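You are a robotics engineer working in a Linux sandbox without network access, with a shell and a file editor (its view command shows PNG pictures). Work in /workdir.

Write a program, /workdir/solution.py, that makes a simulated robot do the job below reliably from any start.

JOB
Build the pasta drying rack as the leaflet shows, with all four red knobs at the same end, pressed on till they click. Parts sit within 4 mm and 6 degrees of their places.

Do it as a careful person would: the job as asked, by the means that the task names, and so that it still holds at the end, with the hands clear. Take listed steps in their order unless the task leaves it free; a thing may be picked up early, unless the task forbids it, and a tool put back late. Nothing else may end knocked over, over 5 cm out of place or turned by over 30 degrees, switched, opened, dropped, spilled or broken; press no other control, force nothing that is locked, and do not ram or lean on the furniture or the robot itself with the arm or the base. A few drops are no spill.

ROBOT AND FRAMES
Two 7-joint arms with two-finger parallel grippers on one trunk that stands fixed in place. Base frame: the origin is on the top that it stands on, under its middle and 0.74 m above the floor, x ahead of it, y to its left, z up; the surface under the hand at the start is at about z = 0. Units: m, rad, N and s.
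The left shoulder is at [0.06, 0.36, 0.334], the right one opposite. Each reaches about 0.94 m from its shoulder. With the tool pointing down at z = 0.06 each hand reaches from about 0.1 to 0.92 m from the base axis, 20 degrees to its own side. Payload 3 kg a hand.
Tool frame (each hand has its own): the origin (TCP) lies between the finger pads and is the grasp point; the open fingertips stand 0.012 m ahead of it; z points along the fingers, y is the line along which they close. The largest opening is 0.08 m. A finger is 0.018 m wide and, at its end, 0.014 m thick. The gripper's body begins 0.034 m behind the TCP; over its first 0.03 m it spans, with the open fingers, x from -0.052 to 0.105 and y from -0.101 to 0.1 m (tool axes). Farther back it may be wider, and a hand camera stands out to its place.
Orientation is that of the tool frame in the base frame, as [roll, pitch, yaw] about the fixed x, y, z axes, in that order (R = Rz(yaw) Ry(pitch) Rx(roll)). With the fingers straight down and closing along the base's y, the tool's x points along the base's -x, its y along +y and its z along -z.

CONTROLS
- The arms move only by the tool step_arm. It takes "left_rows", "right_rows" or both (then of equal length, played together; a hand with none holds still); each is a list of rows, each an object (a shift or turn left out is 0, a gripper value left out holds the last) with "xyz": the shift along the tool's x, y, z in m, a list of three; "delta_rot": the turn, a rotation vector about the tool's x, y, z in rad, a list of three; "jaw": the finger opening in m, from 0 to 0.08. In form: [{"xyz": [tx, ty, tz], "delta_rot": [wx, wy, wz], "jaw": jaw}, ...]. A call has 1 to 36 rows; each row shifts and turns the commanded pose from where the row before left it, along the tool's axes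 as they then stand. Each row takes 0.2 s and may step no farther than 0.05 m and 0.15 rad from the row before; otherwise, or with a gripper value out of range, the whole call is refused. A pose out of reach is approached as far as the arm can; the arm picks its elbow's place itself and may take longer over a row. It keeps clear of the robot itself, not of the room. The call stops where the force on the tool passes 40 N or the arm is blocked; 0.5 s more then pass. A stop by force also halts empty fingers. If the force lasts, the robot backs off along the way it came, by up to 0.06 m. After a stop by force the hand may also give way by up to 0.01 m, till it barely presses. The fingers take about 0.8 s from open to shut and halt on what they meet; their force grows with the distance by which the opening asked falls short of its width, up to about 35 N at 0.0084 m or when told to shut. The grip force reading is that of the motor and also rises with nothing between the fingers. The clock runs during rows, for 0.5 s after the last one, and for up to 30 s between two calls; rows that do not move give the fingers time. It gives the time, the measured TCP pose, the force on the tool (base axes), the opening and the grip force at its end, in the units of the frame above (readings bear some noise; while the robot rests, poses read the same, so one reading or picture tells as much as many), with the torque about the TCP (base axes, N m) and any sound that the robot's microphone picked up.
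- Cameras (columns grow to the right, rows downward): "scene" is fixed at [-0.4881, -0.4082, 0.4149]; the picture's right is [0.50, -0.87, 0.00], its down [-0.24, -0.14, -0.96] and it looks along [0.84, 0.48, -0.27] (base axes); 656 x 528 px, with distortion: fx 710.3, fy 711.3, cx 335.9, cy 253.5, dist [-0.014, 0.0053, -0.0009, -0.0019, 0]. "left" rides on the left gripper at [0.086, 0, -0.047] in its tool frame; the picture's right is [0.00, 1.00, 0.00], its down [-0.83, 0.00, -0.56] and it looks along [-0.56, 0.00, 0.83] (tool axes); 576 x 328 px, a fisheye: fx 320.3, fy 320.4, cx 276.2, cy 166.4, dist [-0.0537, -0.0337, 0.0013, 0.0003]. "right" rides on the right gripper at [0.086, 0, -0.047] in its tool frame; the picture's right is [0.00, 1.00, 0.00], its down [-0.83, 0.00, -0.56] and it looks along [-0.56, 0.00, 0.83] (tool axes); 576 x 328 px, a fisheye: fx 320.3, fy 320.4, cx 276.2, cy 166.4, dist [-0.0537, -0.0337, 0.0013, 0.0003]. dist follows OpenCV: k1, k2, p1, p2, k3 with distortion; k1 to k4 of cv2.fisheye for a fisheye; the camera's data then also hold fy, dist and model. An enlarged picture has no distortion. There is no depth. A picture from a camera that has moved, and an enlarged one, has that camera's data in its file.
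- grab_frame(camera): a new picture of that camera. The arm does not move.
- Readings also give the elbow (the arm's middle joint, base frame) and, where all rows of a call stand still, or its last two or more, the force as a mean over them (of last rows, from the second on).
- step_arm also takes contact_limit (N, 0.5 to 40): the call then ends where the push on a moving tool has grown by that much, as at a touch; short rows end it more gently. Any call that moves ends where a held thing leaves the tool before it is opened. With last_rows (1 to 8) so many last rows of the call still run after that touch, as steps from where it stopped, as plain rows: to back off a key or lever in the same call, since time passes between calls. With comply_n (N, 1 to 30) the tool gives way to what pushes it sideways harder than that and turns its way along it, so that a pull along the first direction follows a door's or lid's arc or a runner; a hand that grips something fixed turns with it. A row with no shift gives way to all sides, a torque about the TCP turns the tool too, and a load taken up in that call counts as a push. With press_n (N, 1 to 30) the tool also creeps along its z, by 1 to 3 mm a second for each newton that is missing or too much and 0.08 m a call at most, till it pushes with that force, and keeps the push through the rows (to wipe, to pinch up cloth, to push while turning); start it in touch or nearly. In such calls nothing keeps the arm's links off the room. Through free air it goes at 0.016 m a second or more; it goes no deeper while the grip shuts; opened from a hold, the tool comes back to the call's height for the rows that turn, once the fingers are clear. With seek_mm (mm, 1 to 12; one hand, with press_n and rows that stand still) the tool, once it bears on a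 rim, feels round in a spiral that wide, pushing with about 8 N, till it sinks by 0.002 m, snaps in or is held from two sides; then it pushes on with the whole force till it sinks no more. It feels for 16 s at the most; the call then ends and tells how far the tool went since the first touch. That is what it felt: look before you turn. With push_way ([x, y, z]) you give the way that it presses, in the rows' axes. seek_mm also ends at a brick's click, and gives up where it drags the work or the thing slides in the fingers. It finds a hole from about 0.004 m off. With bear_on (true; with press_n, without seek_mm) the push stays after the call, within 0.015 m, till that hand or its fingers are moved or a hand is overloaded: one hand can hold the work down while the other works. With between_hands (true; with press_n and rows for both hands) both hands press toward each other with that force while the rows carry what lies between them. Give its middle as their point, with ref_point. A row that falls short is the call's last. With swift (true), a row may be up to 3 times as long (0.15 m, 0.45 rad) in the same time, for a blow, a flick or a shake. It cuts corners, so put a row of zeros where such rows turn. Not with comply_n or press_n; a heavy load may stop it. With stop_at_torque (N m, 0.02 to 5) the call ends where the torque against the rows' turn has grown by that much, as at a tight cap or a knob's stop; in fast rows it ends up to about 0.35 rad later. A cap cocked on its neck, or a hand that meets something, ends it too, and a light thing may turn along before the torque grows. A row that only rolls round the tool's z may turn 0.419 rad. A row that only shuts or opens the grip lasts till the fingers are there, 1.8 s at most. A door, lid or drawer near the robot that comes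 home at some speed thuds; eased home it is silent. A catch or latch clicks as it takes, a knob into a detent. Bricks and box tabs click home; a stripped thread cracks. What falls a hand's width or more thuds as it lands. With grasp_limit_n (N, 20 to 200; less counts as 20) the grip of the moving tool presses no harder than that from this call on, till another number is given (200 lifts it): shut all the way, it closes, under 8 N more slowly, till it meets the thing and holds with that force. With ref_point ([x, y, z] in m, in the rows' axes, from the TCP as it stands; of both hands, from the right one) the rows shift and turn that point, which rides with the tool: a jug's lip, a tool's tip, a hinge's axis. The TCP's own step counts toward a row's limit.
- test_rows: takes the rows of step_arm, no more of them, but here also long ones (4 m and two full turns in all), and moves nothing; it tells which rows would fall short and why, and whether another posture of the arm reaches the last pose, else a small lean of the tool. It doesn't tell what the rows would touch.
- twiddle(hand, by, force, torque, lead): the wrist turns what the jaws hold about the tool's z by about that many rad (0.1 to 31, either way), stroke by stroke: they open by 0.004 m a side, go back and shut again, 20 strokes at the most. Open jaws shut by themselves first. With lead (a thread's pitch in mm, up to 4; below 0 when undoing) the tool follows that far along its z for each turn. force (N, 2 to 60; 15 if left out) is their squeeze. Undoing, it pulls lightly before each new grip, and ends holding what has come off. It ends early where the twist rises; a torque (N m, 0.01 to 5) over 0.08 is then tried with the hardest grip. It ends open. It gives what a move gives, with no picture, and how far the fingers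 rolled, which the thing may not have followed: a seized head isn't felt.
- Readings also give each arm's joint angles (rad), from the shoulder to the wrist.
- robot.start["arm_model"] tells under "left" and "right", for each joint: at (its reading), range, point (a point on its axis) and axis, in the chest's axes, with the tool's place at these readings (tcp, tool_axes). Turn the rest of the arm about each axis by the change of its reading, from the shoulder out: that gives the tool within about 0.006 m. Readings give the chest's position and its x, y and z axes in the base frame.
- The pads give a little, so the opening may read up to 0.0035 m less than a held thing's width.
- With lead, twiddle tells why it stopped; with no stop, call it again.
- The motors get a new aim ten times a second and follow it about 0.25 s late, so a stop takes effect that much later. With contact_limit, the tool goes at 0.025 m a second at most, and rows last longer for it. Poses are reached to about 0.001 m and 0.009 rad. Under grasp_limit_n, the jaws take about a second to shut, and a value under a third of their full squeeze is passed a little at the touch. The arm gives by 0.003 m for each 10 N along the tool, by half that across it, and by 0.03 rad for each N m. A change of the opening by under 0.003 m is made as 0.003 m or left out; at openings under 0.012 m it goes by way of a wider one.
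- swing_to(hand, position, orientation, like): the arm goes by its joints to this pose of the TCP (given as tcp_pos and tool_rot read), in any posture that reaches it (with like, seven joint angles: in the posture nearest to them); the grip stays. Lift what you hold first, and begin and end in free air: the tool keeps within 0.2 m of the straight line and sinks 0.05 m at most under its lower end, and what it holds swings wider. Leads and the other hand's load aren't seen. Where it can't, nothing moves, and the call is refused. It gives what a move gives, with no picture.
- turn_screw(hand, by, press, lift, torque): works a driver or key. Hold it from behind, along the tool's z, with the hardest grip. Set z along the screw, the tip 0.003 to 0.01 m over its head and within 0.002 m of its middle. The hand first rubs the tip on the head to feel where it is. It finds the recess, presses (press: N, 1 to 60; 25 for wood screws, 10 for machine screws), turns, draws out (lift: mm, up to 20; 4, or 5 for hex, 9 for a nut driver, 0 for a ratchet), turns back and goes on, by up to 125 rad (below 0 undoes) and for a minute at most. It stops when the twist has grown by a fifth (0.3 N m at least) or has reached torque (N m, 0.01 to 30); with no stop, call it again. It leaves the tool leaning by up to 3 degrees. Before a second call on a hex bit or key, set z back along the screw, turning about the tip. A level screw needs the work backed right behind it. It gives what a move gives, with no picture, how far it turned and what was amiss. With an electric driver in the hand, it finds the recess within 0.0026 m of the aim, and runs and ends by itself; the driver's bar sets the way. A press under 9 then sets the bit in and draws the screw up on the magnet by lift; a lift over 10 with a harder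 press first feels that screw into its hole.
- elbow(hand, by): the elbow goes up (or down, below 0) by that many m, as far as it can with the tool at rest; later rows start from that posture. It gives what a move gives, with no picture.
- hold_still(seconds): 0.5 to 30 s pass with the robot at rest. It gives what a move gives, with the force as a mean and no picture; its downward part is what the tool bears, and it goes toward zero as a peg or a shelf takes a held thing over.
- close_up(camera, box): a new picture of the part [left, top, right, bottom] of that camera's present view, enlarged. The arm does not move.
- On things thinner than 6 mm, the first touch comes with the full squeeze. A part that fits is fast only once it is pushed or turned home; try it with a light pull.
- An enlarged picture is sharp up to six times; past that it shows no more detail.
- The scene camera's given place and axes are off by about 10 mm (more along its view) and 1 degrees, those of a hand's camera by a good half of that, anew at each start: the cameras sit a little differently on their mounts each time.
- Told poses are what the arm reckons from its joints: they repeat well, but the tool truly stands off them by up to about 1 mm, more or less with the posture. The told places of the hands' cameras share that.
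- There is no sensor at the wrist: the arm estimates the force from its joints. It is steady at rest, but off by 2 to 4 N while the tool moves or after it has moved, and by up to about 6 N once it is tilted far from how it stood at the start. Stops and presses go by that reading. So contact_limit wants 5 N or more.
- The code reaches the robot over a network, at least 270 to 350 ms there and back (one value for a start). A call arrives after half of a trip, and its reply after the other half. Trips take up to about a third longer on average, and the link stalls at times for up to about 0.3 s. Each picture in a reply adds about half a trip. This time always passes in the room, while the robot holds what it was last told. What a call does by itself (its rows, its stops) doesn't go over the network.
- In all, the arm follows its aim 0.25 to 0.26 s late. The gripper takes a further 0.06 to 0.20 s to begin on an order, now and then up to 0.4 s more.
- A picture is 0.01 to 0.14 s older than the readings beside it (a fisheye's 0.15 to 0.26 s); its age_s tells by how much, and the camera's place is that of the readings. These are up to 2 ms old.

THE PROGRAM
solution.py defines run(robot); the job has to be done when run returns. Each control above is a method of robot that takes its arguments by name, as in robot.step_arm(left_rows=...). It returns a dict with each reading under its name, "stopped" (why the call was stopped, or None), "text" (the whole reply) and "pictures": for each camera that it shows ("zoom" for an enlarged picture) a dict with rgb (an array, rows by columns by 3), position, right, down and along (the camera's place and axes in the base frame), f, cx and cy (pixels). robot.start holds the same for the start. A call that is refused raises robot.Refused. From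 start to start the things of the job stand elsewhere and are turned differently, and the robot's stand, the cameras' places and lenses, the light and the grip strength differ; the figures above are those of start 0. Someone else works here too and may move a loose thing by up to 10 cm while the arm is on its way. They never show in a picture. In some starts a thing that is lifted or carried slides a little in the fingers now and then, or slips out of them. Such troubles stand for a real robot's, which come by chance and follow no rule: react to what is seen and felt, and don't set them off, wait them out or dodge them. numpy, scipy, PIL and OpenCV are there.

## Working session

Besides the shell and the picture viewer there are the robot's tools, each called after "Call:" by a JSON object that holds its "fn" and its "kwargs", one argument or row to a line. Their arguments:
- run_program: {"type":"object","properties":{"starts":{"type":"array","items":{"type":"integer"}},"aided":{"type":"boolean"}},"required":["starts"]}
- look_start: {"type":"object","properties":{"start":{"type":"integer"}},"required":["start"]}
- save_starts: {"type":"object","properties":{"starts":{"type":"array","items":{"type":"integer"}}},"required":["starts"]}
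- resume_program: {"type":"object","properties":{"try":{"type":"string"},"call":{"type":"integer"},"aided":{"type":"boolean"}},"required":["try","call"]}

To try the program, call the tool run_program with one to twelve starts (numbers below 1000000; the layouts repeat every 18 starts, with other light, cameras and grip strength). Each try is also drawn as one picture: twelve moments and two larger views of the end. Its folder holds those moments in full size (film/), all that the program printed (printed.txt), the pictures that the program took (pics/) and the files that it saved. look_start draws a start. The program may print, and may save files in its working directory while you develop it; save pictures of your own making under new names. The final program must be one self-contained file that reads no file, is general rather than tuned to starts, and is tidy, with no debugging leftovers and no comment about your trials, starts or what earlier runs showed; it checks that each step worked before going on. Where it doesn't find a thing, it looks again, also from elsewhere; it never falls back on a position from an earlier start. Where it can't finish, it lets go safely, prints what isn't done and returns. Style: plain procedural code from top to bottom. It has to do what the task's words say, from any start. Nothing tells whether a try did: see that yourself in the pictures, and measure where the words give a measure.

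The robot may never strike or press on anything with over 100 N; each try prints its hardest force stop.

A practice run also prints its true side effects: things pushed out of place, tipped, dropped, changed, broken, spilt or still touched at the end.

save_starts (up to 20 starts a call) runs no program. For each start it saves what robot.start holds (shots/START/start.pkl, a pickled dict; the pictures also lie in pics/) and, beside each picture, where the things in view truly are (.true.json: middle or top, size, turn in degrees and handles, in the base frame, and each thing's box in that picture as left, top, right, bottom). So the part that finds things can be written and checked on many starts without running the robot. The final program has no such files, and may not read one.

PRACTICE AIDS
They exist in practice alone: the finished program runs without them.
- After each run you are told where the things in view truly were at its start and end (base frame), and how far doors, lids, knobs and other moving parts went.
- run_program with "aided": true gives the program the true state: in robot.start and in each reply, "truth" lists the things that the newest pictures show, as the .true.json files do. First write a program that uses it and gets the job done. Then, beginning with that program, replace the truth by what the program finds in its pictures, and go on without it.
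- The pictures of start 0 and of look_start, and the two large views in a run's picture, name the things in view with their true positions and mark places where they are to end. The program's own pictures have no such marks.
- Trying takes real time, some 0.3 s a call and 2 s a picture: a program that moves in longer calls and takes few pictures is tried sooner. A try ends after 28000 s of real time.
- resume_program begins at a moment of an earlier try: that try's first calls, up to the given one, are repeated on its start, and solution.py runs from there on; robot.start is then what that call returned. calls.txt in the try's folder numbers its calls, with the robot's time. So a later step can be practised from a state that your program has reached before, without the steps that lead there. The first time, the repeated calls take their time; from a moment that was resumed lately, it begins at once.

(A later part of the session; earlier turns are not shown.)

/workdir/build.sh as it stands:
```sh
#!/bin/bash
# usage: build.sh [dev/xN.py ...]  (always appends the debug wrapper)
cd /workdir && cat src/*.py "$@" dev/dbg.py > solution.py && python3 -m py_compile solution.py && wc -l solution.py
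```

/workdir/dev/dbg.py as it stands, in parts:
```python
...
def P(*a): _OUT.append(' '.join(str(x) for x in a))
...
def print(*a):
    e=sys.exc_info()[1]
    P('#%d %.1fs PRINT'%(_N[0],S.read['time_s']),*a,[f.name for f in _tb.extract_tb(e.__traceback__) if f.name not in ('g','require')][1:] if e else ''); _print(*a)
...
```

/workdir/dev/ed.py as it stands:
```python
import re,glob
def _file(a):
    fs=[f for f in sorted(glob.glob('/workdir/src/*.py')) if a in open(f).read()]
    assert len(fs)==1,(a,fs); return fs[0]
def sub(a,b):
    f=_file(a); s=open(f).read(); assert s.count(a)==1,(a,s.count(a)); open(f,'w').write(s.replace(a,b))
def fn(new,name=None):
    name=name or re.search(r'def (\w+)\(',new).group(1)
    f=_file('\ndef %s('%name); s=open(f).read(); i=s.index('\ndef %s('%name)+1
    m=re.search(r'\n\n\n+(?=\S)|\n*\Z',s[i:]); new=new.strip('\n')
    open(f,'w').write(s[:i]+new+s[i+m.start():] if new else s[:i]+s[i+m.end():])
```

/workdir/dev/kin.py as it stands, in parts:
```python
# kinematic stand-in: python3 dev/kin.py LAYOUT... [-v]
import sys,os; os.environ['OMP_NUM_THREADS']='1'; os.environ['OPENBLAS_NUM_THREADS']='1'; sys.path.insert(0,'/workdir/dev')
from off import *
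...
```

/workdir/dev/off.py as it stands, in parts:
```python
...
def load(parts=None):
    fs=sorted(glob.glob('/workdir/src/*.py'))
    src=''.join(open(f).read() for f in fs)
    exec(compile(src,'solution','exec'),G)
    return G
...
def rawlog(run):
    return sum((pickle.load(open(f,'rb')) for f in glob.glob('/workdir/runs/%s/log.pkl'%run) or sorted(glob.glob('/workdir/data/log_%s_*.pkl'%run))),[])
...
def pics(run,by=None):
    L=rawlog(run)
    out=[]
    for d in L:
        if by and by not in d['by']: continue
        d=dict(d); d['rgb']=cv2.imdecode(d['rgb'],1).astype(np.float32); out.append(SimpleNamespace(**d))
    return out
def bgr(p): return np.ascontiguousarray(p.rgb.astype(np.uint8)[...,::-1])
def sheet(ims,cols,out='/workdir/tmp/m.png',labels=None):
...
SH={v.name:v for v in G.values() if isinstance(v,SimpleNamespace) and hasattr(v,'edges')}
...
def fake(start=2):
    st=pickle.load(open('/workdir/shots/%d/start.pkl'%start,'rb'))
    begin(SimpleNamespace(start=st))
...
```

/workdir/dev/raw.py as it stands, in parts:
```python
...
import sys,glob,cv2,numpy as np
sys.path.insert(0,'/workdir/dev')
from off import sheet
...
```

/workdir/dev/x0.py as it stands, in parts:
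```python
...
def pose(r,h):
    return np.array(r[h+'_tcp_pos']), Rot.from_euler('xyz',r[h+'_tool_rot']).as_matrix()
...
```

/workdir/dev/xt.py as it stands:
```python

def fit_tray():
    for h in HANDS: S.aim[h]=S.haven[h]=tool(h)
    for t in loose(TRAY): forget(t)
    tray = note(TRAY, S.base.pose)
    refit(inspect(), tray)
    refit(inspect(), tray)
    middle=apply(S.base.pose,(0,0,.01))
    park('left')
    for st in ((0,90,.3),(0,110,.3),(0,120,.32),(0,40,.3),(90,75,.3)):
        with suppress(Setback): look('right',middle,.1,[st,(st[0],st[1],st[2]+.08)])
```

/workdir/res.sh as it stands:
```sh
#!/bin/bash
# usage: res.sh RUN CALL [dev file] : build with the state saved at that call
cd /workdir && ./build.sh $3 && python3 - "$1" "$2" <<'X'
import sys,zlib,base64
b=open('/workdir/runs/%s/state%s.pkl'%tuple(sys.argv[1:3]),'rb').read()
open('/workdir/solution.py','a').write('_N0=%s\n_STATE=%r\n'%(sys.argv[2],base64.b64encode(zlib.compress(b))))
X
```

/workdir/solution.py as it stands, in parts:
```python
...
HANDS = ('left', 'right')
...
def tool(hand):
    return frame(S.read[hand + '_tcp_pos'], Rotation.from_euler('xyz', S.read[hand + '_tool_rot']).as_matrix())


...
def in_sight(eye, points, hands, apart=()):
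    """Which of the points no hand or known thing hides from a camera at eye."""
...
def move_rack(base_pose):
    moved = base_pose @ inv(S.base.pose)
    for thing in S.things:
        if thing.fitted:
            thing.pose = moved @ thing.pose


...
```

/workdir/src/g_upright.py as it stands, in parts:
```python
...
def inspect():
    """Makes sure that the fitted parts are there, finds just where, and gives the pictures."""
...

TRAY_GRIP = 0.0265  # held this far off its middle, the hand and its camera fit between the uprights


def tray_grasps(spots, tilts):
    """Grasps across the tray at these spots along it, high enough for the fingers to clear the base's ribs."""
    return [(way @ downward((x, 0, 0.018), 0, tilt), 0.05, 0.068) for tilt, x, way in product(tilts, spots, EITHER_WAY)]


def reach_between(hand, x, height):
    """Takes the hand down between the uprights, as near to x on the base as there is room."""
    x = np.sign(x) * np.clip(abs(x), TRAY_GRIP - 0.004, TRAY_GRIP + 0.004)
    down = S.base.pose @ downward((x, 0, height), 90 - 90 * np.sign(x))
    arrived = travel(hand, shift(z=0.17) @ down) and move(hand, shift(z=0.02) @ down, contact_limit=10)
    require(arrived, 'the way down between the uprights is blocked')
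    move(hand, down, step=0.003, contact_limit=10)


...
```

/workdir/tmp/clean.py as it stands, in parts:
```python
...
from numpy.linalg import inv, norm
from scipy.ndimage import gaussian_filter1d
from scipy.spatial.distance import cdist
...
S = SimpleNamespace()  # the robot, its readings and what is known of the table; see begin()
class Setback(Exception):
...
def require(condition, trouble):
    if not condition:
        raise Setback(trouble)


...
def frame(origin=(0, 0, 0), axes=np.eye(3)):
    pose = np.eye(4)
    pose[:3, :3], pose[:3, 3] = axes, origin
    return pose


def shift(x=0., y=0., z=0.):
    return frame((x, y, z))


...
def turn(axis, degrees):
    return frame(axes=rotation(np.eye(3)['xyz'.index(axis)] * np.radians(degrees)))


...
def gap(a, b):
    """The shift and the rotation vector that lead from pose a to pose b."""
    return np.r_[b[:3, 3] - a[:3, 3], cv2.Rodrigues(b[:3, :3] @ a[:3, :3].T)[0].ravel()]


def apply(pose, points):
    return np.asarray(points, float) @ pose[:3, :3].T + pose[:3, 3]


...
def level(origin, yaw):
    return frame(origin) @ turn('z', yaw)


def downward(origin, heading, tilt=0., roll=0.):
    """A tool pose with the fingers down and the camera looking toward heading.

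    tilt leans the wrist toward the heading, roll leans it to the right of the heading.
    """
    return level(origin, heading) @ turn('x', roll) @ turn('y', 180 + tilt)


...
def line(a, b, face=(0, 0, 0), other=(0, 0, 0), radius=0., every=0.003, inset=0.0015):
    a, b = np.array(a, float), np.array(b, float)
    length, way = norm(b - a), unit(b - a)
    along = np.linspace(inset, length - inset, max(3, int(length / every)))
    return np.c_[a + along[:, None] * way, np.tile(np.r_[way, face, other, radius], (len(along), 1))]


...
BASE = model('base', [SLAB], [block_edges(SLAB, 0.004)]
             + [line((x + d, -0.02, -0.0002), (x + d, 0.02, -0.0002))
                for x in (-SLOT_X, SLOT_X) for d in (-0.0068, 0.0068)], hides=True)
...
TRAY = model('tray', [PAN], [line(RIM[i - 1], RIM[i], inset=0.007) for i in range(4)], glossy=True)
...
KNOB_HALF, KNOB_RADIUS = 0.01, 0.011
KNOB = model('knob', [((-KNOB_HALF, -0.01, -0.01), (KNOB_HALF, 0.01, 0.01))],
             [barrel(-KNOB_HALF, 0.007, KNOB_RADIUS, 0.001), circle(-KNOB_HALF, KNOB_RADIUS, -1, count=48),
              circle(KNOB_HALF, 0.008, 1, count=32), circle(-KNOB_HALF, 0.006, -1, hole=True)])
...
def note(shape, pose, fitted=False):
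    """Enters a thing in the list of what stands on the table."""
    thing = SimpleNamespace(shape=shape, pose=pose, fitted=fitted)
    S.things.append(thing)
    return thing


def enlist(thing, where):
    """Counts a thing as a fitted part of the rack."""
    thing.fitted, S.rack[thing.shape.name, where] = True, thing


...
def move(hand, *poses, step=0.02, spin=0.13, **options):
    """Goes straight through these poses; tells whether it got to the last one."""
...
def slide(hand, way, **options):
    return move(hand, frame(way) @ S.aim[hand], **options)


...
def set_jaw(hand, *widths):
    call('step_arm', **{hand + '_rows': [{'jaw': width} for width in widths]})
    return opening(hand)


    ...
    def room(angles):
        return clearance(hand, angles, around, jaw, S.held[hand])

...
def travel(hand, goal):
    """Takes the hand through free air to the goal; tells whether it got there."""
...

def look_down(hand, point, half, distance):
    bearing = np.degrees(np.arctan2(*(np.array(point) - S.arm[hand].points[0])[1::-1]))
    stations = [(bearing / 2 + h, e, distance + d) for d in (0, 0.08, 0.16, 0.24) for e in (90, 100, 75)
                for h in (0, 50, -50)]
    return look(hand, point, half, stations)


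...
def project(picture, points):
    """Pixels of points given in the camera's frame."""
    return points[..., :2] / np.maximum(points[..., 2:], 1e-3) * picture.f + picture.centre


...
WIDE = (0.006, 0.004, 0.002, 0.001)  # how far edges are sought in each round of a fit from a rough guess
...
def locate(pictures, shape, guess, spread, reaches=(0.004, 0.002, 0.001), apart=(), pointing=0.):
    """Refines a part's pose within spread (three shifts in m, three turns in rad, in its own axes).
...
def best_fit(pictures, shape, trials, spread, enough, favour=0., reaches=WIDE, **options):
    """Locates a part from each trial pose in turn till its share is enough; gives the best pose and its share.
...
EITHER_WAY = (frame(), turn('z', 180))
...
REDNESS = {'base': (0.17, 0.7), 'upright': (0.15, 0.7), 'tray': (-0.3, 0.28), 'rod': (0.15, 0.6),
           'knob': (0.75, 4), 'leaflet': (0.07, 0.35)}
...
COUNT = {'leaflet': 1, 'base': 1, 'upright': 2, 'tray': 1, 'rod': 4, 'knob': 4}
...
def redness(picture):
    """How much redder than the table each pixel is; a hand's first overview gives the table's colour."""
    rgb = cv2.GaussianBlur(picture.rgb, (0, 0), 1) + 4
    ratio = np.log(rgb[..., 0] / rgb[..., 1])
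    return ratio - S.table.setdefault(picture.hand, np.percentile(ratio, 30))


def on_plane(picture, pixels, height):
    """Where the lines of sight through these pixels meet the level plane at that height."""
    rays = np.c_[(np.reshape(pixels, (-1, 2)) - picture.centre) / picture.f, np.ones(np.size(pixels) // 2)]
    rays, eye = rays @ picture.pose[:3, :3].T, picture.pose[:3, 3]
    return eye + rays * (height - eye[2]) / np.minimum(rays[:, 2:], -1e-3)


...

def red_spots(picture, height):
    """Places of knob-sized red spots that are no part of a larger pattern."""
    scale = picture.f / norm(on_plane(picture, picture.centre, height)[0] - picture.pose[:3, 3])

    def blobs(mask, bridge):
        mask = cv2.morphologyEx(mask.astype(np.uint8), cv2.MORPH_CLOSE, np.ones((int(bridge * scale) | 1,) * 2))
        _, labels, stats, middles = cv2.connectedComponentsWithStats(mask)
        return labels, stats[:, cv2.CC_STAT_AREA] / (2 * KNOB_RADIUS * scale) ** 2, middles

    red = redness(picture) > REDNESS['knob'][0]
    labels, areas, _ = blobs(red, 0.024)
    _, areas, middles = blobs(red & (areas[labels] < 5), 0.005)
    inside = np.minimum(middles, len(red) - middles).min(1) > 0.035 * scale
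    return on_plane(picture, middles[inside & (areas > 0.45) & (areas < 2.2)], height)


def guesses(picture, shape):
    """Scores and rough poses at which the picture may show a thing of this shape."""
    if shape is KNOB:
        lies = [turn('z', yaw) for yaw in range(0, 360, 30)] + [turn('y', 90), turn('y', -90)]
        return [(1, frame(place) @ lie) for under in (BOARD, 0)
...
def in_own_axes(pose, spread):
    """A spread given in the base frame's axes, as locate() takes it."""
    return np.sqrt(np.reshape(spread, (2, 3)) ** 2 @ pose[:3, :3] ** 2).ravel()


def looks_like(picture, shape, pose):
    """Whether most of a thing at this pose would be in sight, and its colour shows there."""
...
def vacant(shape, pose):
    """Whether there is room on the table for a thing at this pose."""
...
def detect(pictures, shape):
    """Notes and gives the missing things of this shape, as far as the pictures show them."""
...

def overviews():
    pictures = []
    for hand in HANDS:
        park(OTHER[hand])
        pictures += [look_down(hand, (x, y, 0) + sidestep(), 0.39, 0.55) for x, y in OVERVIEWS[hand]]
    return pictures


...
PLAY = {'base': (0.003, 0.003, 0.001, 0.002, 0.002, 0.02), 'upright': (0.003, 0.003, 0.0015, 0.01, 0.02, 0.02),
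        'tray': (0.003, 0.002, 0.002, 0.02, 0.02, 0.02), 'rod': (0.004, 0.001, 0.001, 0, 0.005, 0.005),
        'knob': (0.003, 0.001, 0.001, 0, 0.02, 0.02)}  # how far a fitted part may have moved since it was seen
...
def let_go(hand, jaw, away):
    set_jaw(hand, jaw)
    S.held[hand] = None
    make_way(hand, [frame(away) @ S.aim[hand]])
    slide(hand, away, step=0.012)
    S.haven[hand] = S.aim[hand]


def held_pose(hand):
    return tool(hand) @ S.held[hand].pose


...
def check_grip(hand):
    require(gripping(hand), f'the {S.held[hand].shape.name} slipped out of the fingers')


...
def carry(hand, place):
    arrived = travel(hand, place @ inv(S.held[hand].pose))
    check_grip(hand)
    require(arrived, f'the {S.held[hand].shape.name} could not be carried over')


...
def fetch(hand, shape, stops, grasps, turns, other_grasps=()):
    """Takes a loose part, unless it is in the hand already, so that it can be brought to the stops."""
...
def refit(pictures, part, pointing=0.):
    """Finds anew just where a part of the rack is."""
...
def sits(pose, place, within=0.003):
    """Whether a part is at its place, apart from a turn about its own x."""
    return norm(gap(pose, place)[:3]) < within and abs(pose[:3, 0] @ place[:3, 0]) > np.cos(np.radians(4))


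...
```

View /workdir/tmp/m.png

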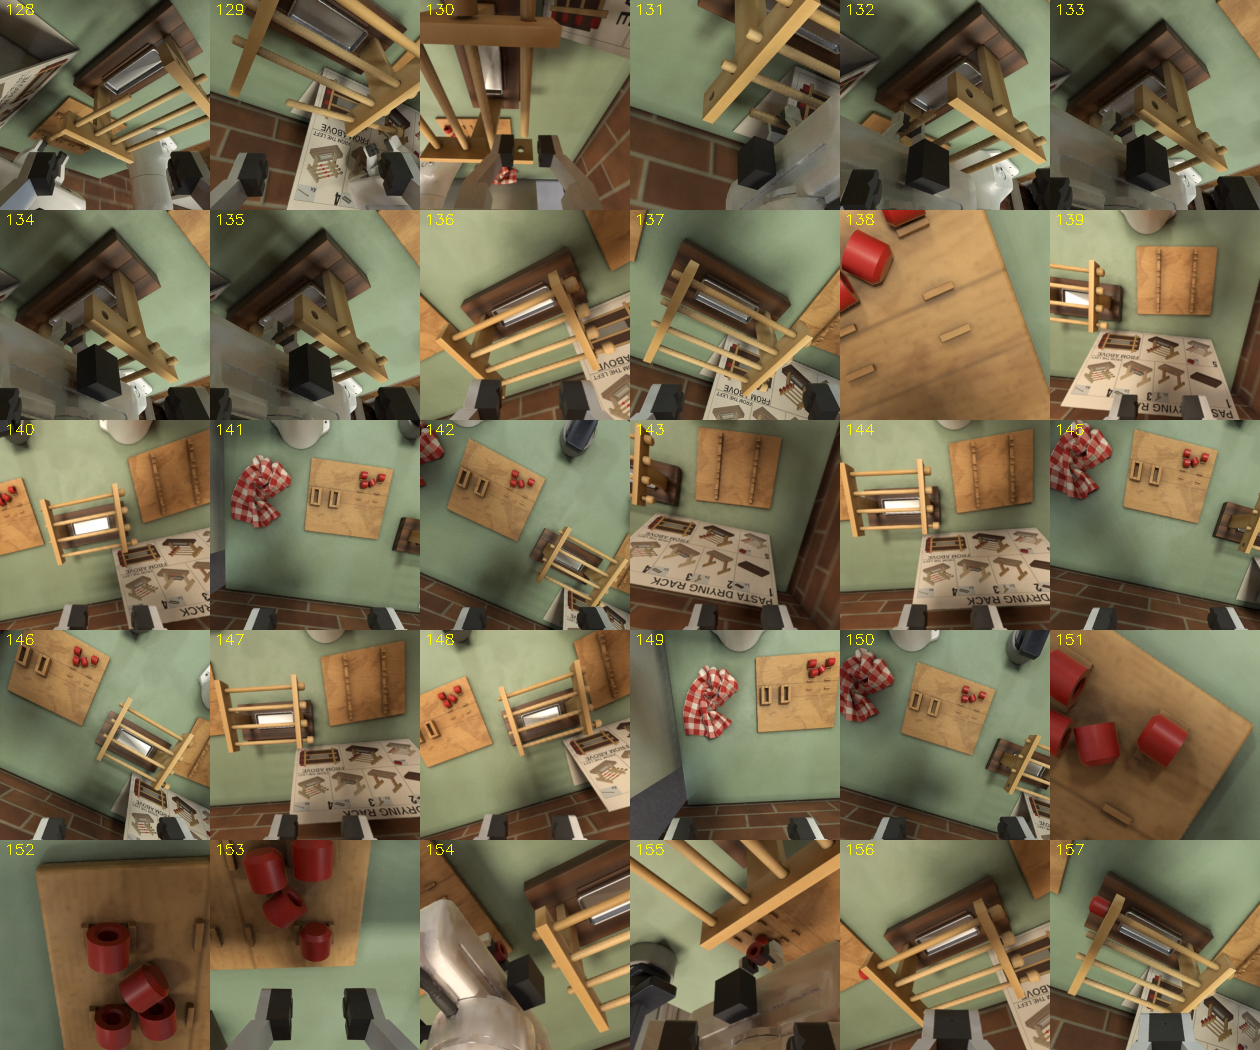

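```bash
cd /workdir && cat > dev/tr2.py <<'X'
import sys,os; os.environ['OMP_NUM_THREADS']='1'; os.environ['OPENBLAS_NUM_THREADS']='1'; sys.path.insert(0,'/workdir/dev')
from off import *
import warnings; warnings.simplefilter('ignore')
F='/workdir/tmp/traycases.pkl'
if not os.path.exists(F):
    C=[]
    for run in sum((runs(p) for p in ('031','033','034','035','038','040','044','047','048')),[]):
        try: L=rawlog(run)
        except Exception: continue
        for a,b in zip(L,L[1:]):
            if a['hand']=='left' and b['hand']=='right' and any(f[0]=='tray' for f in a['fits']) and 'inspect' in a['by']:
                C.append((run,a,b))
    pickle.dump(C,open(F,'wb'))
C=pickle.load(open(F,'rb'))
def one(c):
    run,a,b=c; fake(2); P=[]
    for d in (a,b):
        d=dict(d); d['rgb']=cv2.imdecode(d['rgb'],1).astype(np.float32); P.append(SimpleNamespace(**d))
    for n,p,f in a['things']:
        t=note(SH[n],p,f)
        if n=='base': S.base=t
        if n=='tray': tray=t
    try: refit(P,S.base,.003)
    except Setback: return run+' nobase'
    out=[]
    for side in (0,1,-1):
        tr=[S.base.pose@shift(.002*n,.002*side,.0025*abs(side))@turn('x',5.7*side) for n in sorted(range(-9,10),key=abs)]
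        p,s=best_fit([copy(x) for x in P],TRAY,tr,PLAY['tray'],1,apart=[tray])
        g=gap(frame(),inv(S.base.pose)@p)
        out.append('%.2f[%.1f %.1f %.1f r%.0f]'%(s,*g[:3]*1e3,np.degrees(g[3])))
    t=[t for t in b['truth'] if 'tray' in t['name']]
    return '%s %d tilt %s %s'%(run.replace('_start',' '),a['n'],t[0]['tilt'] if t else '?',' '.join(out))
from multiprocessing import Pool
with Pool(2) as p:
    for o in p.imap(one,C): print(o,flush=True)
X
timeout 570 python3 dev/tr2.py > tmp/tr2.txt; wc -l tmp/tr2.txt; python3 - <<'X'
import re
for l in open('/workdir/tmp/tr2.txt'):
    s=[float(x) for x in re.findall(r'(\d\.\d\d)\[',l)]
    if len(s)<3 or s[0]<.86 or max(s[1:])>s[0]-.02 or 'tilt 0' not in l: print(l.strip())
X
```

```text
86 tmp/tr2.txt
033 102 43 tilt 0 0.96[2.0 -0.9 0.9 r1] 0.96[2.1 0.1 0.6 r5] 0.92[2.0 -1.5 2.2 r-5]
033 102 45 tilt 0 0.96[-0.1 -0.6 0.9 r1] 0.97[0.0 0.3 0.7 r5] 0.93[0.0 -1.3 2.2 r-5]
033 105 39 tilt 0 0.89[-1.1 0.3 0.4 r0] 0.77[-0.9 0.5 1.0 r5] 0.88[-1.0 -0.9 2.4 r-5]
033 94 39 tilt 0 0.68[-0.6 -0.6 1.1 r1] 0.89[-0.7 -0.2 1.3 r6] 0.85[-0.6 -1.2 2.4 r-5]
033 98 39 tilt 0 0.94[-1.4 -0.7 0.3 r1] 0.83[-1.5 -0.1 0.3 r5] 0.92[-1.5 -1.7 2.0 r-5]
034 110 39 tilt 0 0.90[-3.3 -0.0 0.4 r0] 0.76[-3.2 0.2 0.6 r5] 0.89[-3.7 -1.2 2.3 r-5]
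034 120 39 tilt 0 0.99[0.7 -0.6 0.3 r1] 0.98[0.8 0.4 0.2 r5] 0.91[0.5 -1.7 2.3 r-5]
034 131 99 tilt 0 0.96[-0.1 0.3 0.8 r1] 0.97[-0.1 1.3 0.6 r5] 0.87[-3.3 -0.9 3.3 r-5]
035 135 39 tilt 0 0.87[-1.1 -0.7 0.5 r1] 0.81[-1.1 -0.1 0.5 r5] 0.89[-1.5 -1.5 2.0 r-5]
035 136 39 tilt 0 0.99[0.4 -0.5 0.2 r1] 0.98[0.4 0.6 -0.1 r4] 0.89[0.5 -1.5 2.0 r-5]
035 137 50 tilt 0 0.82[-5.7 0.7 -0.2 r-1] 0.87[-5.7 0.1 0.7 r6] 0.96[-9.5 -1.7 3.0 r-6]
035 141 43 tilt 0 0.88[-0.2 -0.1 0.6 r1] 0.83[-0.1 0.0 1.3 r6] 0.90[-0.2 -1.0 2.3 r-5]
035 144 39 tilt 0 0.92[0.3 0.4 0.7 r1] 0.90[0.6 0.9 1.0 r5] 0.93[0.0 -0.6 2.6 r-5]
038 143 39 tilt 0 0.90[0.7 -1.1 0.9 r1] 0.93[1.0 -0.3 0.8 r5] 0.92[0.5 -1.6 2.2 r-5]
038 143 41 tilt 0 0.92[0.2 -0.8 0.9 r1] 0.95[0.1 -0.1 0.8 r5] 0.92[0.1 -1.4 2.2 r-5]
038 146 39 tilt 0 0.89[-1.4 -0.0 0.6 r1] 0.89[-0.9 0.6 0.7 r5] 0.89[-1.5 -1.0 2.3 r-5]
038 151 39 tilt 0 0.80[-0.2 -0.5 0.2 r1] 0.78[-0.2 0.1 0.3 r5] 0.86[-0.3 -1.5 2.2 r-5]
038 154 41 tilt 0 0.93[-1.4 0.5 -0.6 r-2] 0.76[-1.6 0.0 0.0 r5] 0.92[-1.8 -1.6 2.1 r-5]
038 157 39 tilt 0 0.85[2.1 0.3 0.8 r1] 0.85[2.0 0.8 0.9 r5] 0.88[2.0 -0.6 2.5 r-5]
038 157 41 tilt 0 0.81[-0.5 0.2 0.6 r1] 0.84[-0.6 0.7 0.7 r5] 0.89[-0.5 -0.7 2.4 r-5]
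040 158 43 tilt 0 0.92[-3.1 -0.6 0.2 r0] 0.78[-3.0 -0.4 0.7 r6] 0.91[-3.0 -1.6 2.0 r-5]
040 159 49 tilt 0 0.82[-0.7 0.5 0.9 r1] 0.86[-0.3 0.9 1.2 r5] 0.92[-0.5 -0.4 2.6 r-5]
040 161 39 tilt 0 0.95[-1.2 -0.2 0.6 r1] 0.89[-1.3 0.5 0.6 r5] 0.93[-1.7 -1.2 2.5 r-5]
040 162 43 tilt 0 1.00[1.6 0.2 0.7 r1] 1.00[1.6 1.2 0.5 r4] 0.94[1.6 -0.6 2.2 r-5]
040 163 39 tilt 0 0.85[2.3 -0.7 0.7 r1] 0.87[2.1 -0.2 0.7 r5] 0.94[2.2 -1.5 2.1 r-5]
040 163 41 tilt 0 0.90[-0.2 -0.1 0.8 r1] 0.89[-0.2 0.4 0.8 r5] 0.96[-0.2 -1.0 2.3 r-5]
040 165 39 tilt 6 0.94[2.6 2.5 2.5 r1] 0.83[2.6 2.4 3.2 r6] 0.63[2.7 1.3 4.7 r-5]
040 165 41 tilt 6 0.94[-0.2 1.7 2.3 r1] 0.85[-0.1 1.5 3.1 r6] 0.61[-2.0 0.7 4.3 r-6]
040 165 43 tilt 6 0.96[0.0 2.0 2.4 r1] 0.87[0.0 1.8 3.1 r6] 0.63[-0.1 1.0 4.4 r-5]
040 165 45 tilt 6 0.95[-0.2 2.4 2.4 r1] 0.88[-0.1 2.2 3.2 r6] 0.61[-0.0 1.2 4.6 r-5]
040 165 47 tilt 6 0.96[-0.2 2.2 2.4 r1] 0.86[-0.0 1.9 3.2 r6] 0.59[0.0 1.1 4.5 r-6]
040 165 64 tilt 0 0.93[0.1 0.9 0.5 r0] 0.75[-0.2 1.0 1.1 r6] 0.92[0.1 -0.1 2.3 r-5]
040 166 39 tilt 0 0.93[-1.0 -0.9 0.4 r1] 0.84[-2.0 0.3 -0.7 r5] 0.93[-1.2 -1.8 2.0 r-5]
044 172 39 tilt 0 0.87[-2.4 0.3 -1.5 r-1] 0.70[-2.1 -0.6 0.0 r6] 0.91[-2.0 -2.1 1.7 r-5]
044 174 48 tilt 0 0.84[0.7 -0.3 0.7 r1] 0.88[0.8 0.4 0.7 r5] 0.89[0.6 -0.9 2.1 r-5]
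044 175 39 tilt 0 0.89[0.4 0.1 0.9 r1] 0.94[0.4 1.0 0.8 r5] 0.83[0.5 -0.7 2.6 r-5]
044 177 39 tilt 0 0.92[-2.4 0.2 0.8 r1] 0.96[-2.6 1.0 0.7 r5] 0.85[-2.2 -0.6 2.4 r-5]
044 177 41 tilt 0 0.94[0.2 0.1 0.8 r1] 0.96[-0.0 0.9 0.7 r5] 0.89[0.1 -0.7 2.3 r-5]
044 179 39 tilt 0 0.85[-0.8 -0.2 0.7 r1] 0.79[-0.8 0.2 0.9 r5] 0.85[-0.6 -1.1 2.3 r-5]
044 182 39 tilt 0 0.91[1.4 -0.1 0.8 r1] 0.92[1.6 0.7 0.7 r5] 0.86[1.5 -1.0 2.5 r-5]
044 183 39 tilt 0 0.97[-1.3 1.3 -0.9 r1] 0.97[-0.6 1.4 0.2 r4] 0.87[-0.1 -0.6 2.4 r-5]
047 190 39 tilt 0 0.82[-0.7 -1.2 0.5 r1] 0.81[-1.0 -0.4 0.3 r5] 0.88[-1.0 -2.1 2.2 r-5]
047 194 45 tilt 0 0.91[3.0 -0.6 0.4 r0] 0.84[3.0 -0.1 0.5 r5] 0.97[2.9 -1.5 1.8 r-5]
048 194 0 tilt 6 0.73[-1.2 -0.5 0.2 r0] 0.75[-0.9 -1.8 2.4 r7] 0.97[-0.9 -1.3 2.6 r-7]
048 194 2 tilt 6 0.72[1.0 -0.4 -0.1 r0] 0.74[-0.9 -1.7 2.5 r7] 0.96[-1.0 -1.3 2.6 r-7]
```

```bash
cd /workdir && python3 - <<'X'
import sys; sys.path.insert(0,'dev')
from off import *
ims=[]
for run,by,k in (('047_start194','calibrate_on_base',1),('048_start194',None,4)):
    p=pics(run,by)[k]; B=[q for n,q,f in p.things if n=='base'][0]
    fake(2); B,s=locate([p],BASE,B,PLAY['base'],WIDE); print(s,apply(inv(B),p.pose[:3,3]))
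    xs,ys=np.meshgrid(np.arange(0,.08,.000125),np.arange(-.04,.04,.000125))
    px=project(p,apply(inv(p.pose)@B,np.dstack([xs,ys,0*xs+.005]))).astype(np.float32)
    im=np.clip(cv2.remap(bgr(p),px,None,cv2.INTER_CUBIC)*2.0,0,255).astype(np.uint8)
    for y in (-32,-27,-25,25,27,32): cv2.line(im,(0,int((y+40)*8)),(60,int((y+40)*8)),(0,255,0),1)
    ims.append(im)
sheet(ims,2)
X
```

```text
1.0 [-0.   -0.    0.28]
0.7981083459024636 [ 0.    -0.001  0.31 ]
```

View /workdir/tmp/m.png

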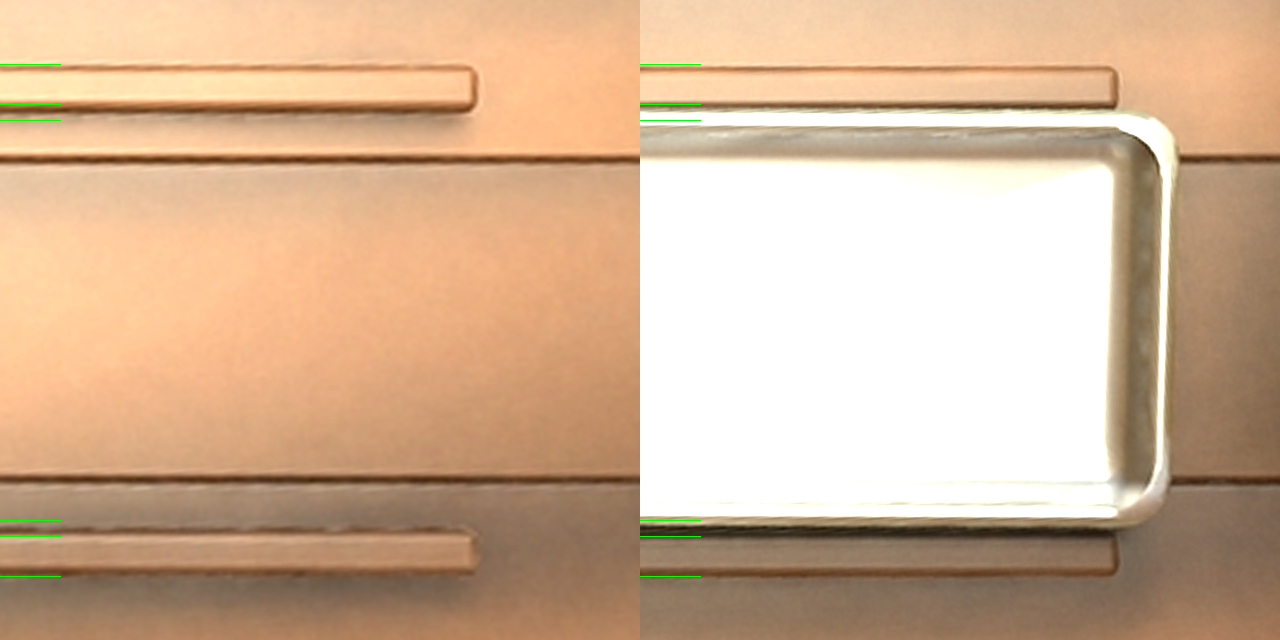

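```bash
cd /workdir && python3 - <<'X'
import sys; sys.path.insert(0,'dev')
from ed import *
fn('''
def between_uprights(x, height):
    """The tool's pose at that height over the base, as near to x on it as the uprights leave room."""
    x = np.sign(x) * np.clip(abs(x), TRAY_GRIP - 0.004, TRAY_GRIP + 0.004)
    return S.base.pose @ downward((x, 0, height), 90 - 90 * np.sign(x))


def reach_between(hand, x, height):
    down = between_uprights(x, height)
    arrived = travel(hand, shift(z=0.17) @ down) and move(hand, shift(z=0.02) @ down, contact_limit=10)
    require(arrived, 'the way down between the uprights is blocked')
    move(hand, down, step=0.003, contact_limit=10)


def release_tray(hand, x):
    """Lets go of the tray and nudges it from both sides, so that it drops off a rib that it may rest on."""
    set_jaw(hand, TRAY_JAW)
    for y in (0, 0.0115, -0.0115, 0):
        move(hand, between_uprights(x, 0.02) @ shift(y=y), step=0.003, contact_limit=10)
    let_go(hand, TRAY_JAW, (0, 0, 0.18))
''','reach_between')
fn('''
def fit_tray():
    """Lays the tray between the base's ribs, and shifts it along them as long as it is off their middle."""
    inspect()
    hand, above = 'right', shift(z=0.17) @ S.base.pose
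    grasps = tray_grasps([TRAY_GRIP + 0.002 * n for n in sorted(range(-9, 10), key=abs)], (0,))
    anyhow = tray_grasps((0, 0.025, -0.025, 0.05, -0.05), (0, 20, -20, 35, -35))
    fetch(hand, TRAY, [above], grasps, EITHER_WAY, anyhow)
    carry(hand, above)
    x, _, height = inv(S.held[hand].pose)[:3, 3]
    reach_between(hand, x, height)
    check_grip(hand)
    tray = note(TRAY, held_pose(hand))
    for left_to_go in range(4, -1, -1):
        release_tray(hand, x)
        refit(inspect(), tray)
        off = np.clip((inv(S.base.pose) @ tray.pose)[:3, 3], (-0.008, -0.002, 0), (0.008, 0.002, 0.003))
        if abs(off[0]) < 0.0016 and sits(tray.pose, S.base.pose):
            return enlist(tray, 0)
        require(left_to_go, 'the tray is off its place')
        reach_between(hand, np.sign(x) * TRAY_GRIP + off[0] / 2, 0.02)
        set_jaw(hand, 0)
        slide(hand, -S.base.pose[:3, :3] @ off, step=0.002)
        tray.pose = tray.pose @ frame(-off)
''')
sub("fit between the uprights\n","fit between the uprights\nTRAY_JAW = 0.068\n")
sub("    return [(way @ downward((x, 0, 0.018), 0, tilt), 0.05, 0.068) for tilt, x, way in product(tilts, spots, EITHER_WAY)]",
"    return [(way @ downward((x, 0, 0.018), 0, tilt), 0.05, TRAY_JAW)\n            for tilt, x, way in product(tilts, spots, EITHER_WAY)]")
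fn('''
def red_spots(picture, height):
    """Places of knob-sized red spots, alone or in a huddle, that are no part of a larger pattern."""
    scale = picture.f / norm(on_plane(picture, picture.centre, height)[0] - picture.pose[:3, 3])

    def blobs(mask, bridge):
        mask = cv2.morphologyEx(mask.astype(np.uint8), cv2.MORPH_CLOSE, np.ones((int(bridge * scale) | 1,) * 2))
        _, labels, stats, _ = cv2.connectedComponentsWithStats(mask)
        return labels, stats[:, cv2.CC_STAT_AREA] / (2 * KNOB_RADIUS * scale) ** 2

    red = redness(picture) > REDNESS['knob'][0]
    labels, areas = blobs(red, 0.024)
    labels, areas = blobs(red & (areas[labels] < 9), 0.005)
    middles = np.zeros((0, 2))
    for label, count in product(range(1, len(areas)), range(1, COUNT['knob'] + 1)):
        if count - 0.55 < areas[label] < 1.3 * count + 0.9:
            middles = np.vstack([middles, kmeans(np.argwhere(labels.T == label).astype(float), count, 4)[0]])
    inside = np.minimum(middles, len(red) - middles).min(1) > 0.02 * scale
    return on_plane(picture, middles[inside], height)
''')
sub("from scipy.ndimage","from scipy.cluster.vq import kmeans\nfrom scipy.ndimage")
X
cat > dev/kn.py <<'X'
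import sys,os; os.environ['OMP_NUM_THREADS']='1'; os.environ['OPENBLAS_NUM_THREADS']='1'; sys.path.insert(0,'/workdir/dev')
from off import *
import time
def one(run):
    P=pics(run); out=[]; fake(2); t0=time.time()
    sets=[[p for p in P if 'overviews' in p.by or 'survey' in p.by][:4]]+[[p] for p in P if 'examine' in p.by and 'look_down' in p.by and abs(p.half-KNOB.radius-.04)<1e-6]
    for ps in sets:
        S.things=[]; S.table=ps[-1].table
        for n,q,f in ps[0].things:
            if n!='knob' or f: note(SH[n],q,f)
        tr=np.array([t['centre'] for p in ps for t in p.truth if 'knob' in t['name']]+[[9,9,9]])
        seeds=np.vstack([red_spots(p,.021) for p in ps]); bad=(cdist(seeds[:,:2],tr[:,:2]).min(1,initial=9)>.02).sum()
        f=detect(ps,KNOB); out.append('%d/%d%s'%(len(seeds),bad,[int(1e3*norm(tr-t.pose[:3,3],axis=1).min()) for t in f]))
    return run+' %.0fs '%(time.time()-t0)+' '.join(out).replace(', ',',')
from multiprocessing import Pool
with Pool(2) as p:
    for o in p.imap(one,sum(map(runs,sys.argv[1:]),[])): print(o,flush=True)
X
timeout 570 python3 dev/kn.py 040 044; grep -n close_up runs/046_start190/calls.txt | sed -n 135,136p; ls runs/047_start190/*.pkl | tr '\n' ' ' | sed 's/runs.047_start190.//g'
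```

```text
040_start158 25s 19/7[11,11,3,4] 1/0[0] 1/0[0] 1/0[4] 1/0[5]
040_start159 19s 10/2[1,2,1,2] 1/0[5] 1/0[5] 1/0[5] 1/0[5] 1/0[3] 1/0[5] 1/0[1]
040_start160 14s 12/2[1,1,1,1]
040_start161 21s 12/2[0,1,0,0] 1/0[4] 1/0[1] 1/0[1] 1/0[4] 1/0[3] 1/0[6] 1/0[1]
040_start162 24s 17/5[1,1,1,9] 1/0[5] 1/0[4] 1/0[4] 1/0[5] 1/0[4]
040_start163 24s 18/7[2,2,2,1] 1/0[0] 1/0[1] 1/0[0] 1/0[1] 1/0[0]
040_start164 30s 15/3[10,9,9,9] 1/0[4] 1/0[1] 1/0[1] 1/0[1] 1/0[5] 1/0[1] 1/0[1] 1/0[4] 1/0[0] 1/0[4] 1/0[2] 1/0[1] 1/0[1]
040_start165 34s 16/2[0,1,0,1] 1/0[0] 1/0[1] 1/0[1] 1/0[1] 1/0[0] 1/0[1] 1/0[1] 1/0[1] 1/0[5] 1/0[2] 1/0[0] 1/0[0] 1/0[4] 1/0[1]
040_start166 18s 12/2[1,2,11,2] 1/0[4] 1/0[6] 1/0[5] 1/0[5] 1/0[5]
040_start167 19s 14/2[8,9,3,9] 1/0[5] 1/0[4] 1/0[4] 1/0[3]
040_start168 18s 11/2[0,10,1,1] 1/0[4] 1/0[1] 1/0[5] 1/0[1] 1/0[0] 1/0[1]
040_start169 19s 12/2[2,2,3,3] 1/0[5] 1/0[5] 1/0[5] 1/0[5] 1/0[5]
044_start160 13s 12/2[1,1,0,1]
044_start170 21s 15/4[2,2,2,2] 1/0[4] 1/0[4] 1/0[0] 1/0[5] 1/0[3]
044_start171 20s 16/4[10,10,1,1] 1/0[0] 1/0[2] 1/0[3] 1/0[4]
044_start172 27s 19/5[10,1,1,1] 1/0[4] 1/0[4] 1/0[1] 1/0[0] 1/0[1] 1/0[3]
044_start173 21s 15/4[1,11,1,1] 1/0[4] 1/0[5] 1/0[4] 1/0[5] 1/0[4]
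044_start174 19s 11/2[4,9,9,10] 1/0[4] 1/0[0] 1/0[0] 1/0[0] 1/0[5] 1/0[0] 1/0[5]
044_start175 25s 14/2[2,3,2,2] 1/0[0] 1/0[0] 1/0[0] 1/0[1] 1/0[3] 1/0[0] 1/0[5] 1/0[1]
044_start176 24s 19/7[3,1,10,1] 1/0[4] 1/0[0] 1/0[5] 1/0[0]
044_start177 19s 11/3[0,1,0,1] 1/0[5] 1/0[1] 1/0[5] 1/0[5] 1/0[5] 1/0[5] 1/0[5]
044_start179 20s 13/2[2,2,2,2] 1/0[5] 1/0[5] 1/0[5] 1/0[0] 1/0[5] 1/0[1]
044_start182 24s 14/2[1,2,1,2] 1/0[0] 1/0[0] 1/0[0] 1/0[0] 1/0[5] 1/0[0] 1/0[5] 1/0[0]
044_start183 30s 17/3[1,0,1,1] 1/0[4] 1/0[1] 1/0[0] 1/0[1] 1/0[5] 1/0[1] 1/0[5] 1/0[5] 1/0[5] 1/0[1]
593:593 1398.0 s close_up
601:601 1412.6 s close_up
log.pkl state0.pkl state113.pkl state140.pkl state215.pkl state32.pkl state352.pkl state435.pkl state522.pkl state64.pkl state88.pkl 
```

```bash
cd /workdir && cat > dev/kn2.py <<'X'
import sys,os; os.environ['OMP_NUM_THREADS']='1'; os.environ['OPENBLAS_NUM_THREADS']='1'; sys.path.insert(0,'/workdir/dev')
from off import *
def one(run):
    P=pics(run); out=[]; fake(2)
    for p in [p for p in P if 'overviews' in p.by][:12]:
        S.things=[]; S.table=p.table
        for n,q,f in P[20].things:
            if n=='leaflet': note(SH[n],q,f)
        tr=np.array([t['centre'] for t in p.truth if 'knob' in t['name']]+[q[:3,3] for n,q,f in P[20].things if n=='knob'])
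        for s in red_spots(p,.021):
            if norm(tr[:,:2]-s[:2],axis=1).min()>.02 and vacant(KNOB,frame(s)):
                sc=max(locate([p],KNOB,g,in_own_axes(g,(0.004, 0.004, 0.002, 0.005, 0.005, 0.2)),WIDE+WIDE)[1] for g in [level(s,y) for y in range(0,360,30)]+[frame(s)@turn('y',90)])
                out.append('%d%s%.2f%s'%(p.n,np.rint(s[:2]*1e3).astype(int).tolist(),sc,'' if looks_like(p,KNOB,frame(s)) else '-'))
    return run+' '+' '.join(out).replace(', ',',')
from multiprocessing import Pool
with Pool(2) as p:
    for o in p.imap(one,sum(map(runs,sys.argv[1:]),[])):
        if len(o)>14: print(o,flush=True)
X
timeout 570 python3 dev/kn2.py 038 040 044
```

```text
038_start146 11[177,-82]0.48-
038_start149 10[322,99]0.65-
038_start150 11[171,40]0.59-
038_start152 13[248,-405]0.54- 13[313,-395]0.57
038_start153 13[248,-408]0.37 13[289,-380]0.60 13[314,-396]0.53
038_start154 13[198,-406]0.47 13[223,-423]0.56 13[226,-416]0.52 13[264,-398]0.56 150[296,-2]0.66 150[358,-2]0.66 150[417,-1]0.66 151[416,172]0.45 152[237,-380]0.71 152[235,-386]0.60 152[238,-375]0.68 152[315,93]0.64 152[316,86]0.59 152[315,100]0.50 152[376,93]0.53 152[376,86]0.47 152[377,101]0.58 152[434,94]0.45 152[442,97]0.64 152[427,92]0.43
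038_start155 13[245,-408]0.45 13[286,-381]0.58 13[310,-396]0.48
038_start157 126[287,-528]0.70 126[290,-523]0.70 126[283,-533]0.64 126[269,-78]0.47 126[255,-79]0.52 127[279,-172]0.64 127[273,-172]0.58 127[286,-171]0.55 130[273,-188]0.56 132[291,-89]0.61 132[283,-90]0.65-
040_start158 13[249,-405]0.41 13[290,-375]0.65 13[288,-381]0.60 13[292,-370]0.68 13[314,-394]0.52
040_start162 13[194,-410]0.43- 13[219,-426]0.50 13[261,-399]0.55 14[281,217]0.42- 15[193,58]0.60-
040_start163 13[248,-406]0.40 13[289,-376]0.64 13[291,-371]0.68 13[286,-382]0.58 13[313,-394]0.43
040_start164 11[184,-86]0.45-
040_start167 10[322,99]0.70
044_start160 57[739,458]0.66 59[288,-528]0.64 59[291,-523]0.65 59[284,-533]0.58
044_start170 13[248,-407]0.55 13[313,-397]0.82
044_start171 13[248,-409]0.39 13[288,-381]0.61
044_start172 13[195,-408]0.41- 13[219,-425]0.57 13[222,-418]0.52 13[261,-400]0.55
044_start173 13[245,-407]0.36 13[286,-379]0.47 13[310,-394]0.49
044_start175 84[287,-527]0.61 84[291,-521]0.61 84[284,-531]0.63
044_start176 13[244,-410]0.45 13[285,-380]0.65 13[287,-374]0.66 13[284,-385]0.62 13[309,-397]0.51
044_start177 10[746,577]0.32
044_start183 10[748,472]0.48
```

```bash
cd /workdir && python3 - <<'X'
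import sys; sys.path.insert(0,'dev')
from off import *
ims=[];ms=[];m2=[]
for run,n,xy in (('044_start170',13,(313,-397)),('044_start175',84,(287,-527)),('040_start167',10,(322,99)),('038_start157',127,(279,-172)),('038_start154',152,(237,-380)),('044_start160',57,(739,458))):
    p=pics(run)[n]; fake(2); S.table=p.table
    c=project(p,apply(inv(p.pose),(xy[0]/1e3,xy[1]/1e3,.021))).astype(int); o=np.clip(c-60,0,len(p.rgb)-120)
    cut=lambda a:cv2.resize(a[o[1]:o[1]+120,o[0]:o[0]+120],(210,210),interpolation=cv2.INTER_NEAREST)
    r=redness(p); ims.append(cut(bgr(p))); ms.append(cut(((r>.75)*255).astype(np.uint8))); m2.append(cut(np.clip(r*120,0,255).astype(np.uint8)))
sheet(ims+ms+m2,6)
X
```

```text
(no output)
```

View /workdir/tmp/m.png

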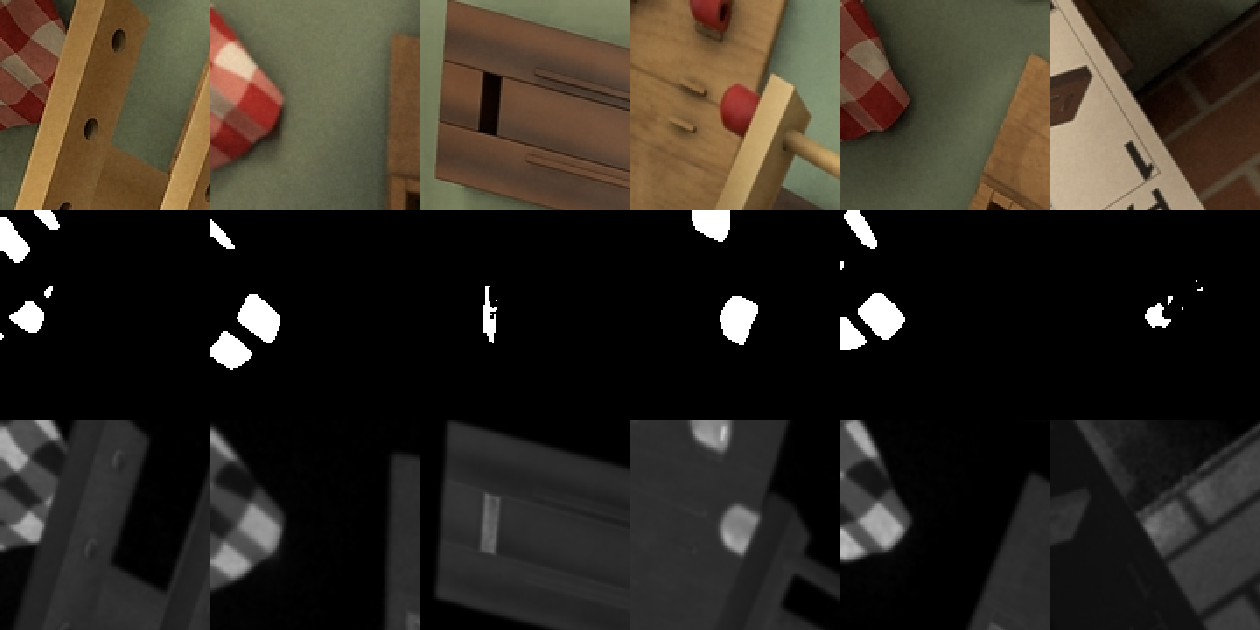

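```bash
cd /workdir && python3 - <<'X'
import sys; sys.path.insert(0,'dev')
from ed import *
fn('''
def red_spots(picture, height):
    """Places of knob-sized red spots, alone or in a huddle, that are no part of the rack or of a larger pattern."""
    scale = picture.f / norm(on_plane(picture, picture.centre, height)[0] - picture.pose[:3, 3])

    def blobs(mask, bridge):
        mask = cv2.morphologyEx(mask.astype(np.uint8), cv2.MORPH_CLOSE, np.ones((int(bridge * scale) | 1,) * 2))
        _, labels, stats, _ = cv2.connectedComponentsWithStats(mask)
        return labels, stats[:, cv2.CC_STAT_AREA] / (2 * KNOB_RADIUS * scale) ** 2

    red = redness(picture) > REDNESS['knob'][0]
    labels, areas = blobs(red, 0.024)
    if len(red) > 0.2 * scale:  # in a wide view, a pattern that the border cuts may be of any size
        areas[np.r_[labels[0], labels[-1], labels[:, 0], labels[:, -1]]] = np.inf
    labels, areas = blobs(red & (areas[labels] < 9), 0.005)
    middles = np.zeros((0, 2))
    for label, count in product(range(1, len(areas)), range(1, COUNT['knob'] + 1)):
        if count - 0.55 < areas[label] < 1.3 * count + 0.9:
            middles = np.vstack([middles, kmeans(np.argwhere(labels.T == label).astype(float), count, 4)[0]])
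    places = on_plane(picture, middles[np.minimum(middles, len(red) - middles).min(1) > 0.018 * scale], height)
    fitted = [(1.5 * KNOB.blocks, part.pose) for part in S.rack.values() if part.shape is KNOB]
    return places[in_sight(picture.pose, places, fitted)]
''')
X
timeout 570 python3 dev/kn2.py 038 040 044; ./res.sh 047_start190 522; cat >> solution.py <<'X'
_b2=begin
def begin(robot):
    _b2(robot)
    for h in HANDS: S.aim[h]=S.haven[h]=tool(h)
    move_rack(level((.358,.167,.032),-91))
X
```

```text
038_start146 11[177,-82]0.48-
038_start149 10[322,99]0.65-
038_start150 11[171,40]0.59-
038_start154 150[296,-2]0.66 150[358,-2]0.66 150[417,-1]0.66 152[315,93]0.64 152[316,86]0.59 152[315,101]0.50 152[376,93]0.53 152[377,101]0.58 152[376,86]0.47 152[434,94]0.45 152[442,97]0.64 152[427,92]0.43
038_start157 126[255,-79]0.52 126[269,-78]0.47 127[279,-172]0.64 127[273,-172]0.58 127[286,-171]0.55 130[273,-188]0.56 132[291,-89]0.61 132[292,-82]0.60
040_start162 14[281,217]0.42- 15[193,58]0.60-
040_start164 11[184,-86]0.45-
040_start167 10[322,99]0.70
044_start160 57[739,458]0.66
044_start177 10[746,577]0.32
044_start183 10[748,472]0.48
1853 solution.py
```

```bash
cd /workdir && sed -n 590,602p runs/046_start190/calls.txt | tr '\n' ';'; timeout 500 python3 dev/kn.py 044 | cut -c1-60
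```

```text
590 1392.5 s step_arm;591 1392.9 s close_up;592 1397.6 s step_arm;593 1398.0 s close_up;594 1400.3 s step_arm;595 1403.3 s swing_to;596 1404.3 s step_arm;597 1405.8 s step_arm;598 1407.5 s step_arm;599 1409.3 s step_arm;600 1412.3 s swing_to;601 1412.6 s close_up;602 1415.4 s swing_to;044_start160 14s 12/2[1,1,0,1]
044_start170 21s 13/2[2,2,2,2] 1/0[4] 1/0[4] 1/0[0] 1/0[5] 1
044_start171 19s 14/2[10,10,1,1] 1/0[0] 1/0[2] 1/0[3] 1/0[4]
044_start172 24s 15/1[10,1,1,1] 1/0[4] 1/0[4] 1/0[1] 1/0[0] 
044_start173 18s 12/1[1,11,1,1] 1/0[4] 1/0[5] 1/0[4] 1/0[5] 
044_start174 20s 11/2[4,9,9,10] 1/0[4] 1/0[0] 1/0[0] 1/0[0] 
044_start175 27s 14/2[2,3,2,2] 1/0[0] 1/0[0] 1/0[0] 1/0[1] 1
044_start176 20s 13/2[3,1,10,1] 1/0[4] 1/0[0] 2/0[5,0] 1/0[0
044_start177 21s 11/3[0,1,0,1] 1/0[5] 1/0[1] 1/0[5] 1/0[5] 1
044_start179 19s 11/2[2,2,2,2] 1/0[5] 1/0[5] 1/0[5] 1/0[0] 1
044_start182 26s 14/2[1,2,1,2] 1/0[0] 1/0[0] 1/0[0] 1/0[0] 1
044_start183 30s 17/3[1,0,1,1] 1/0[4] 1/0[1] 1/0[0] 1/0[1] 1
```

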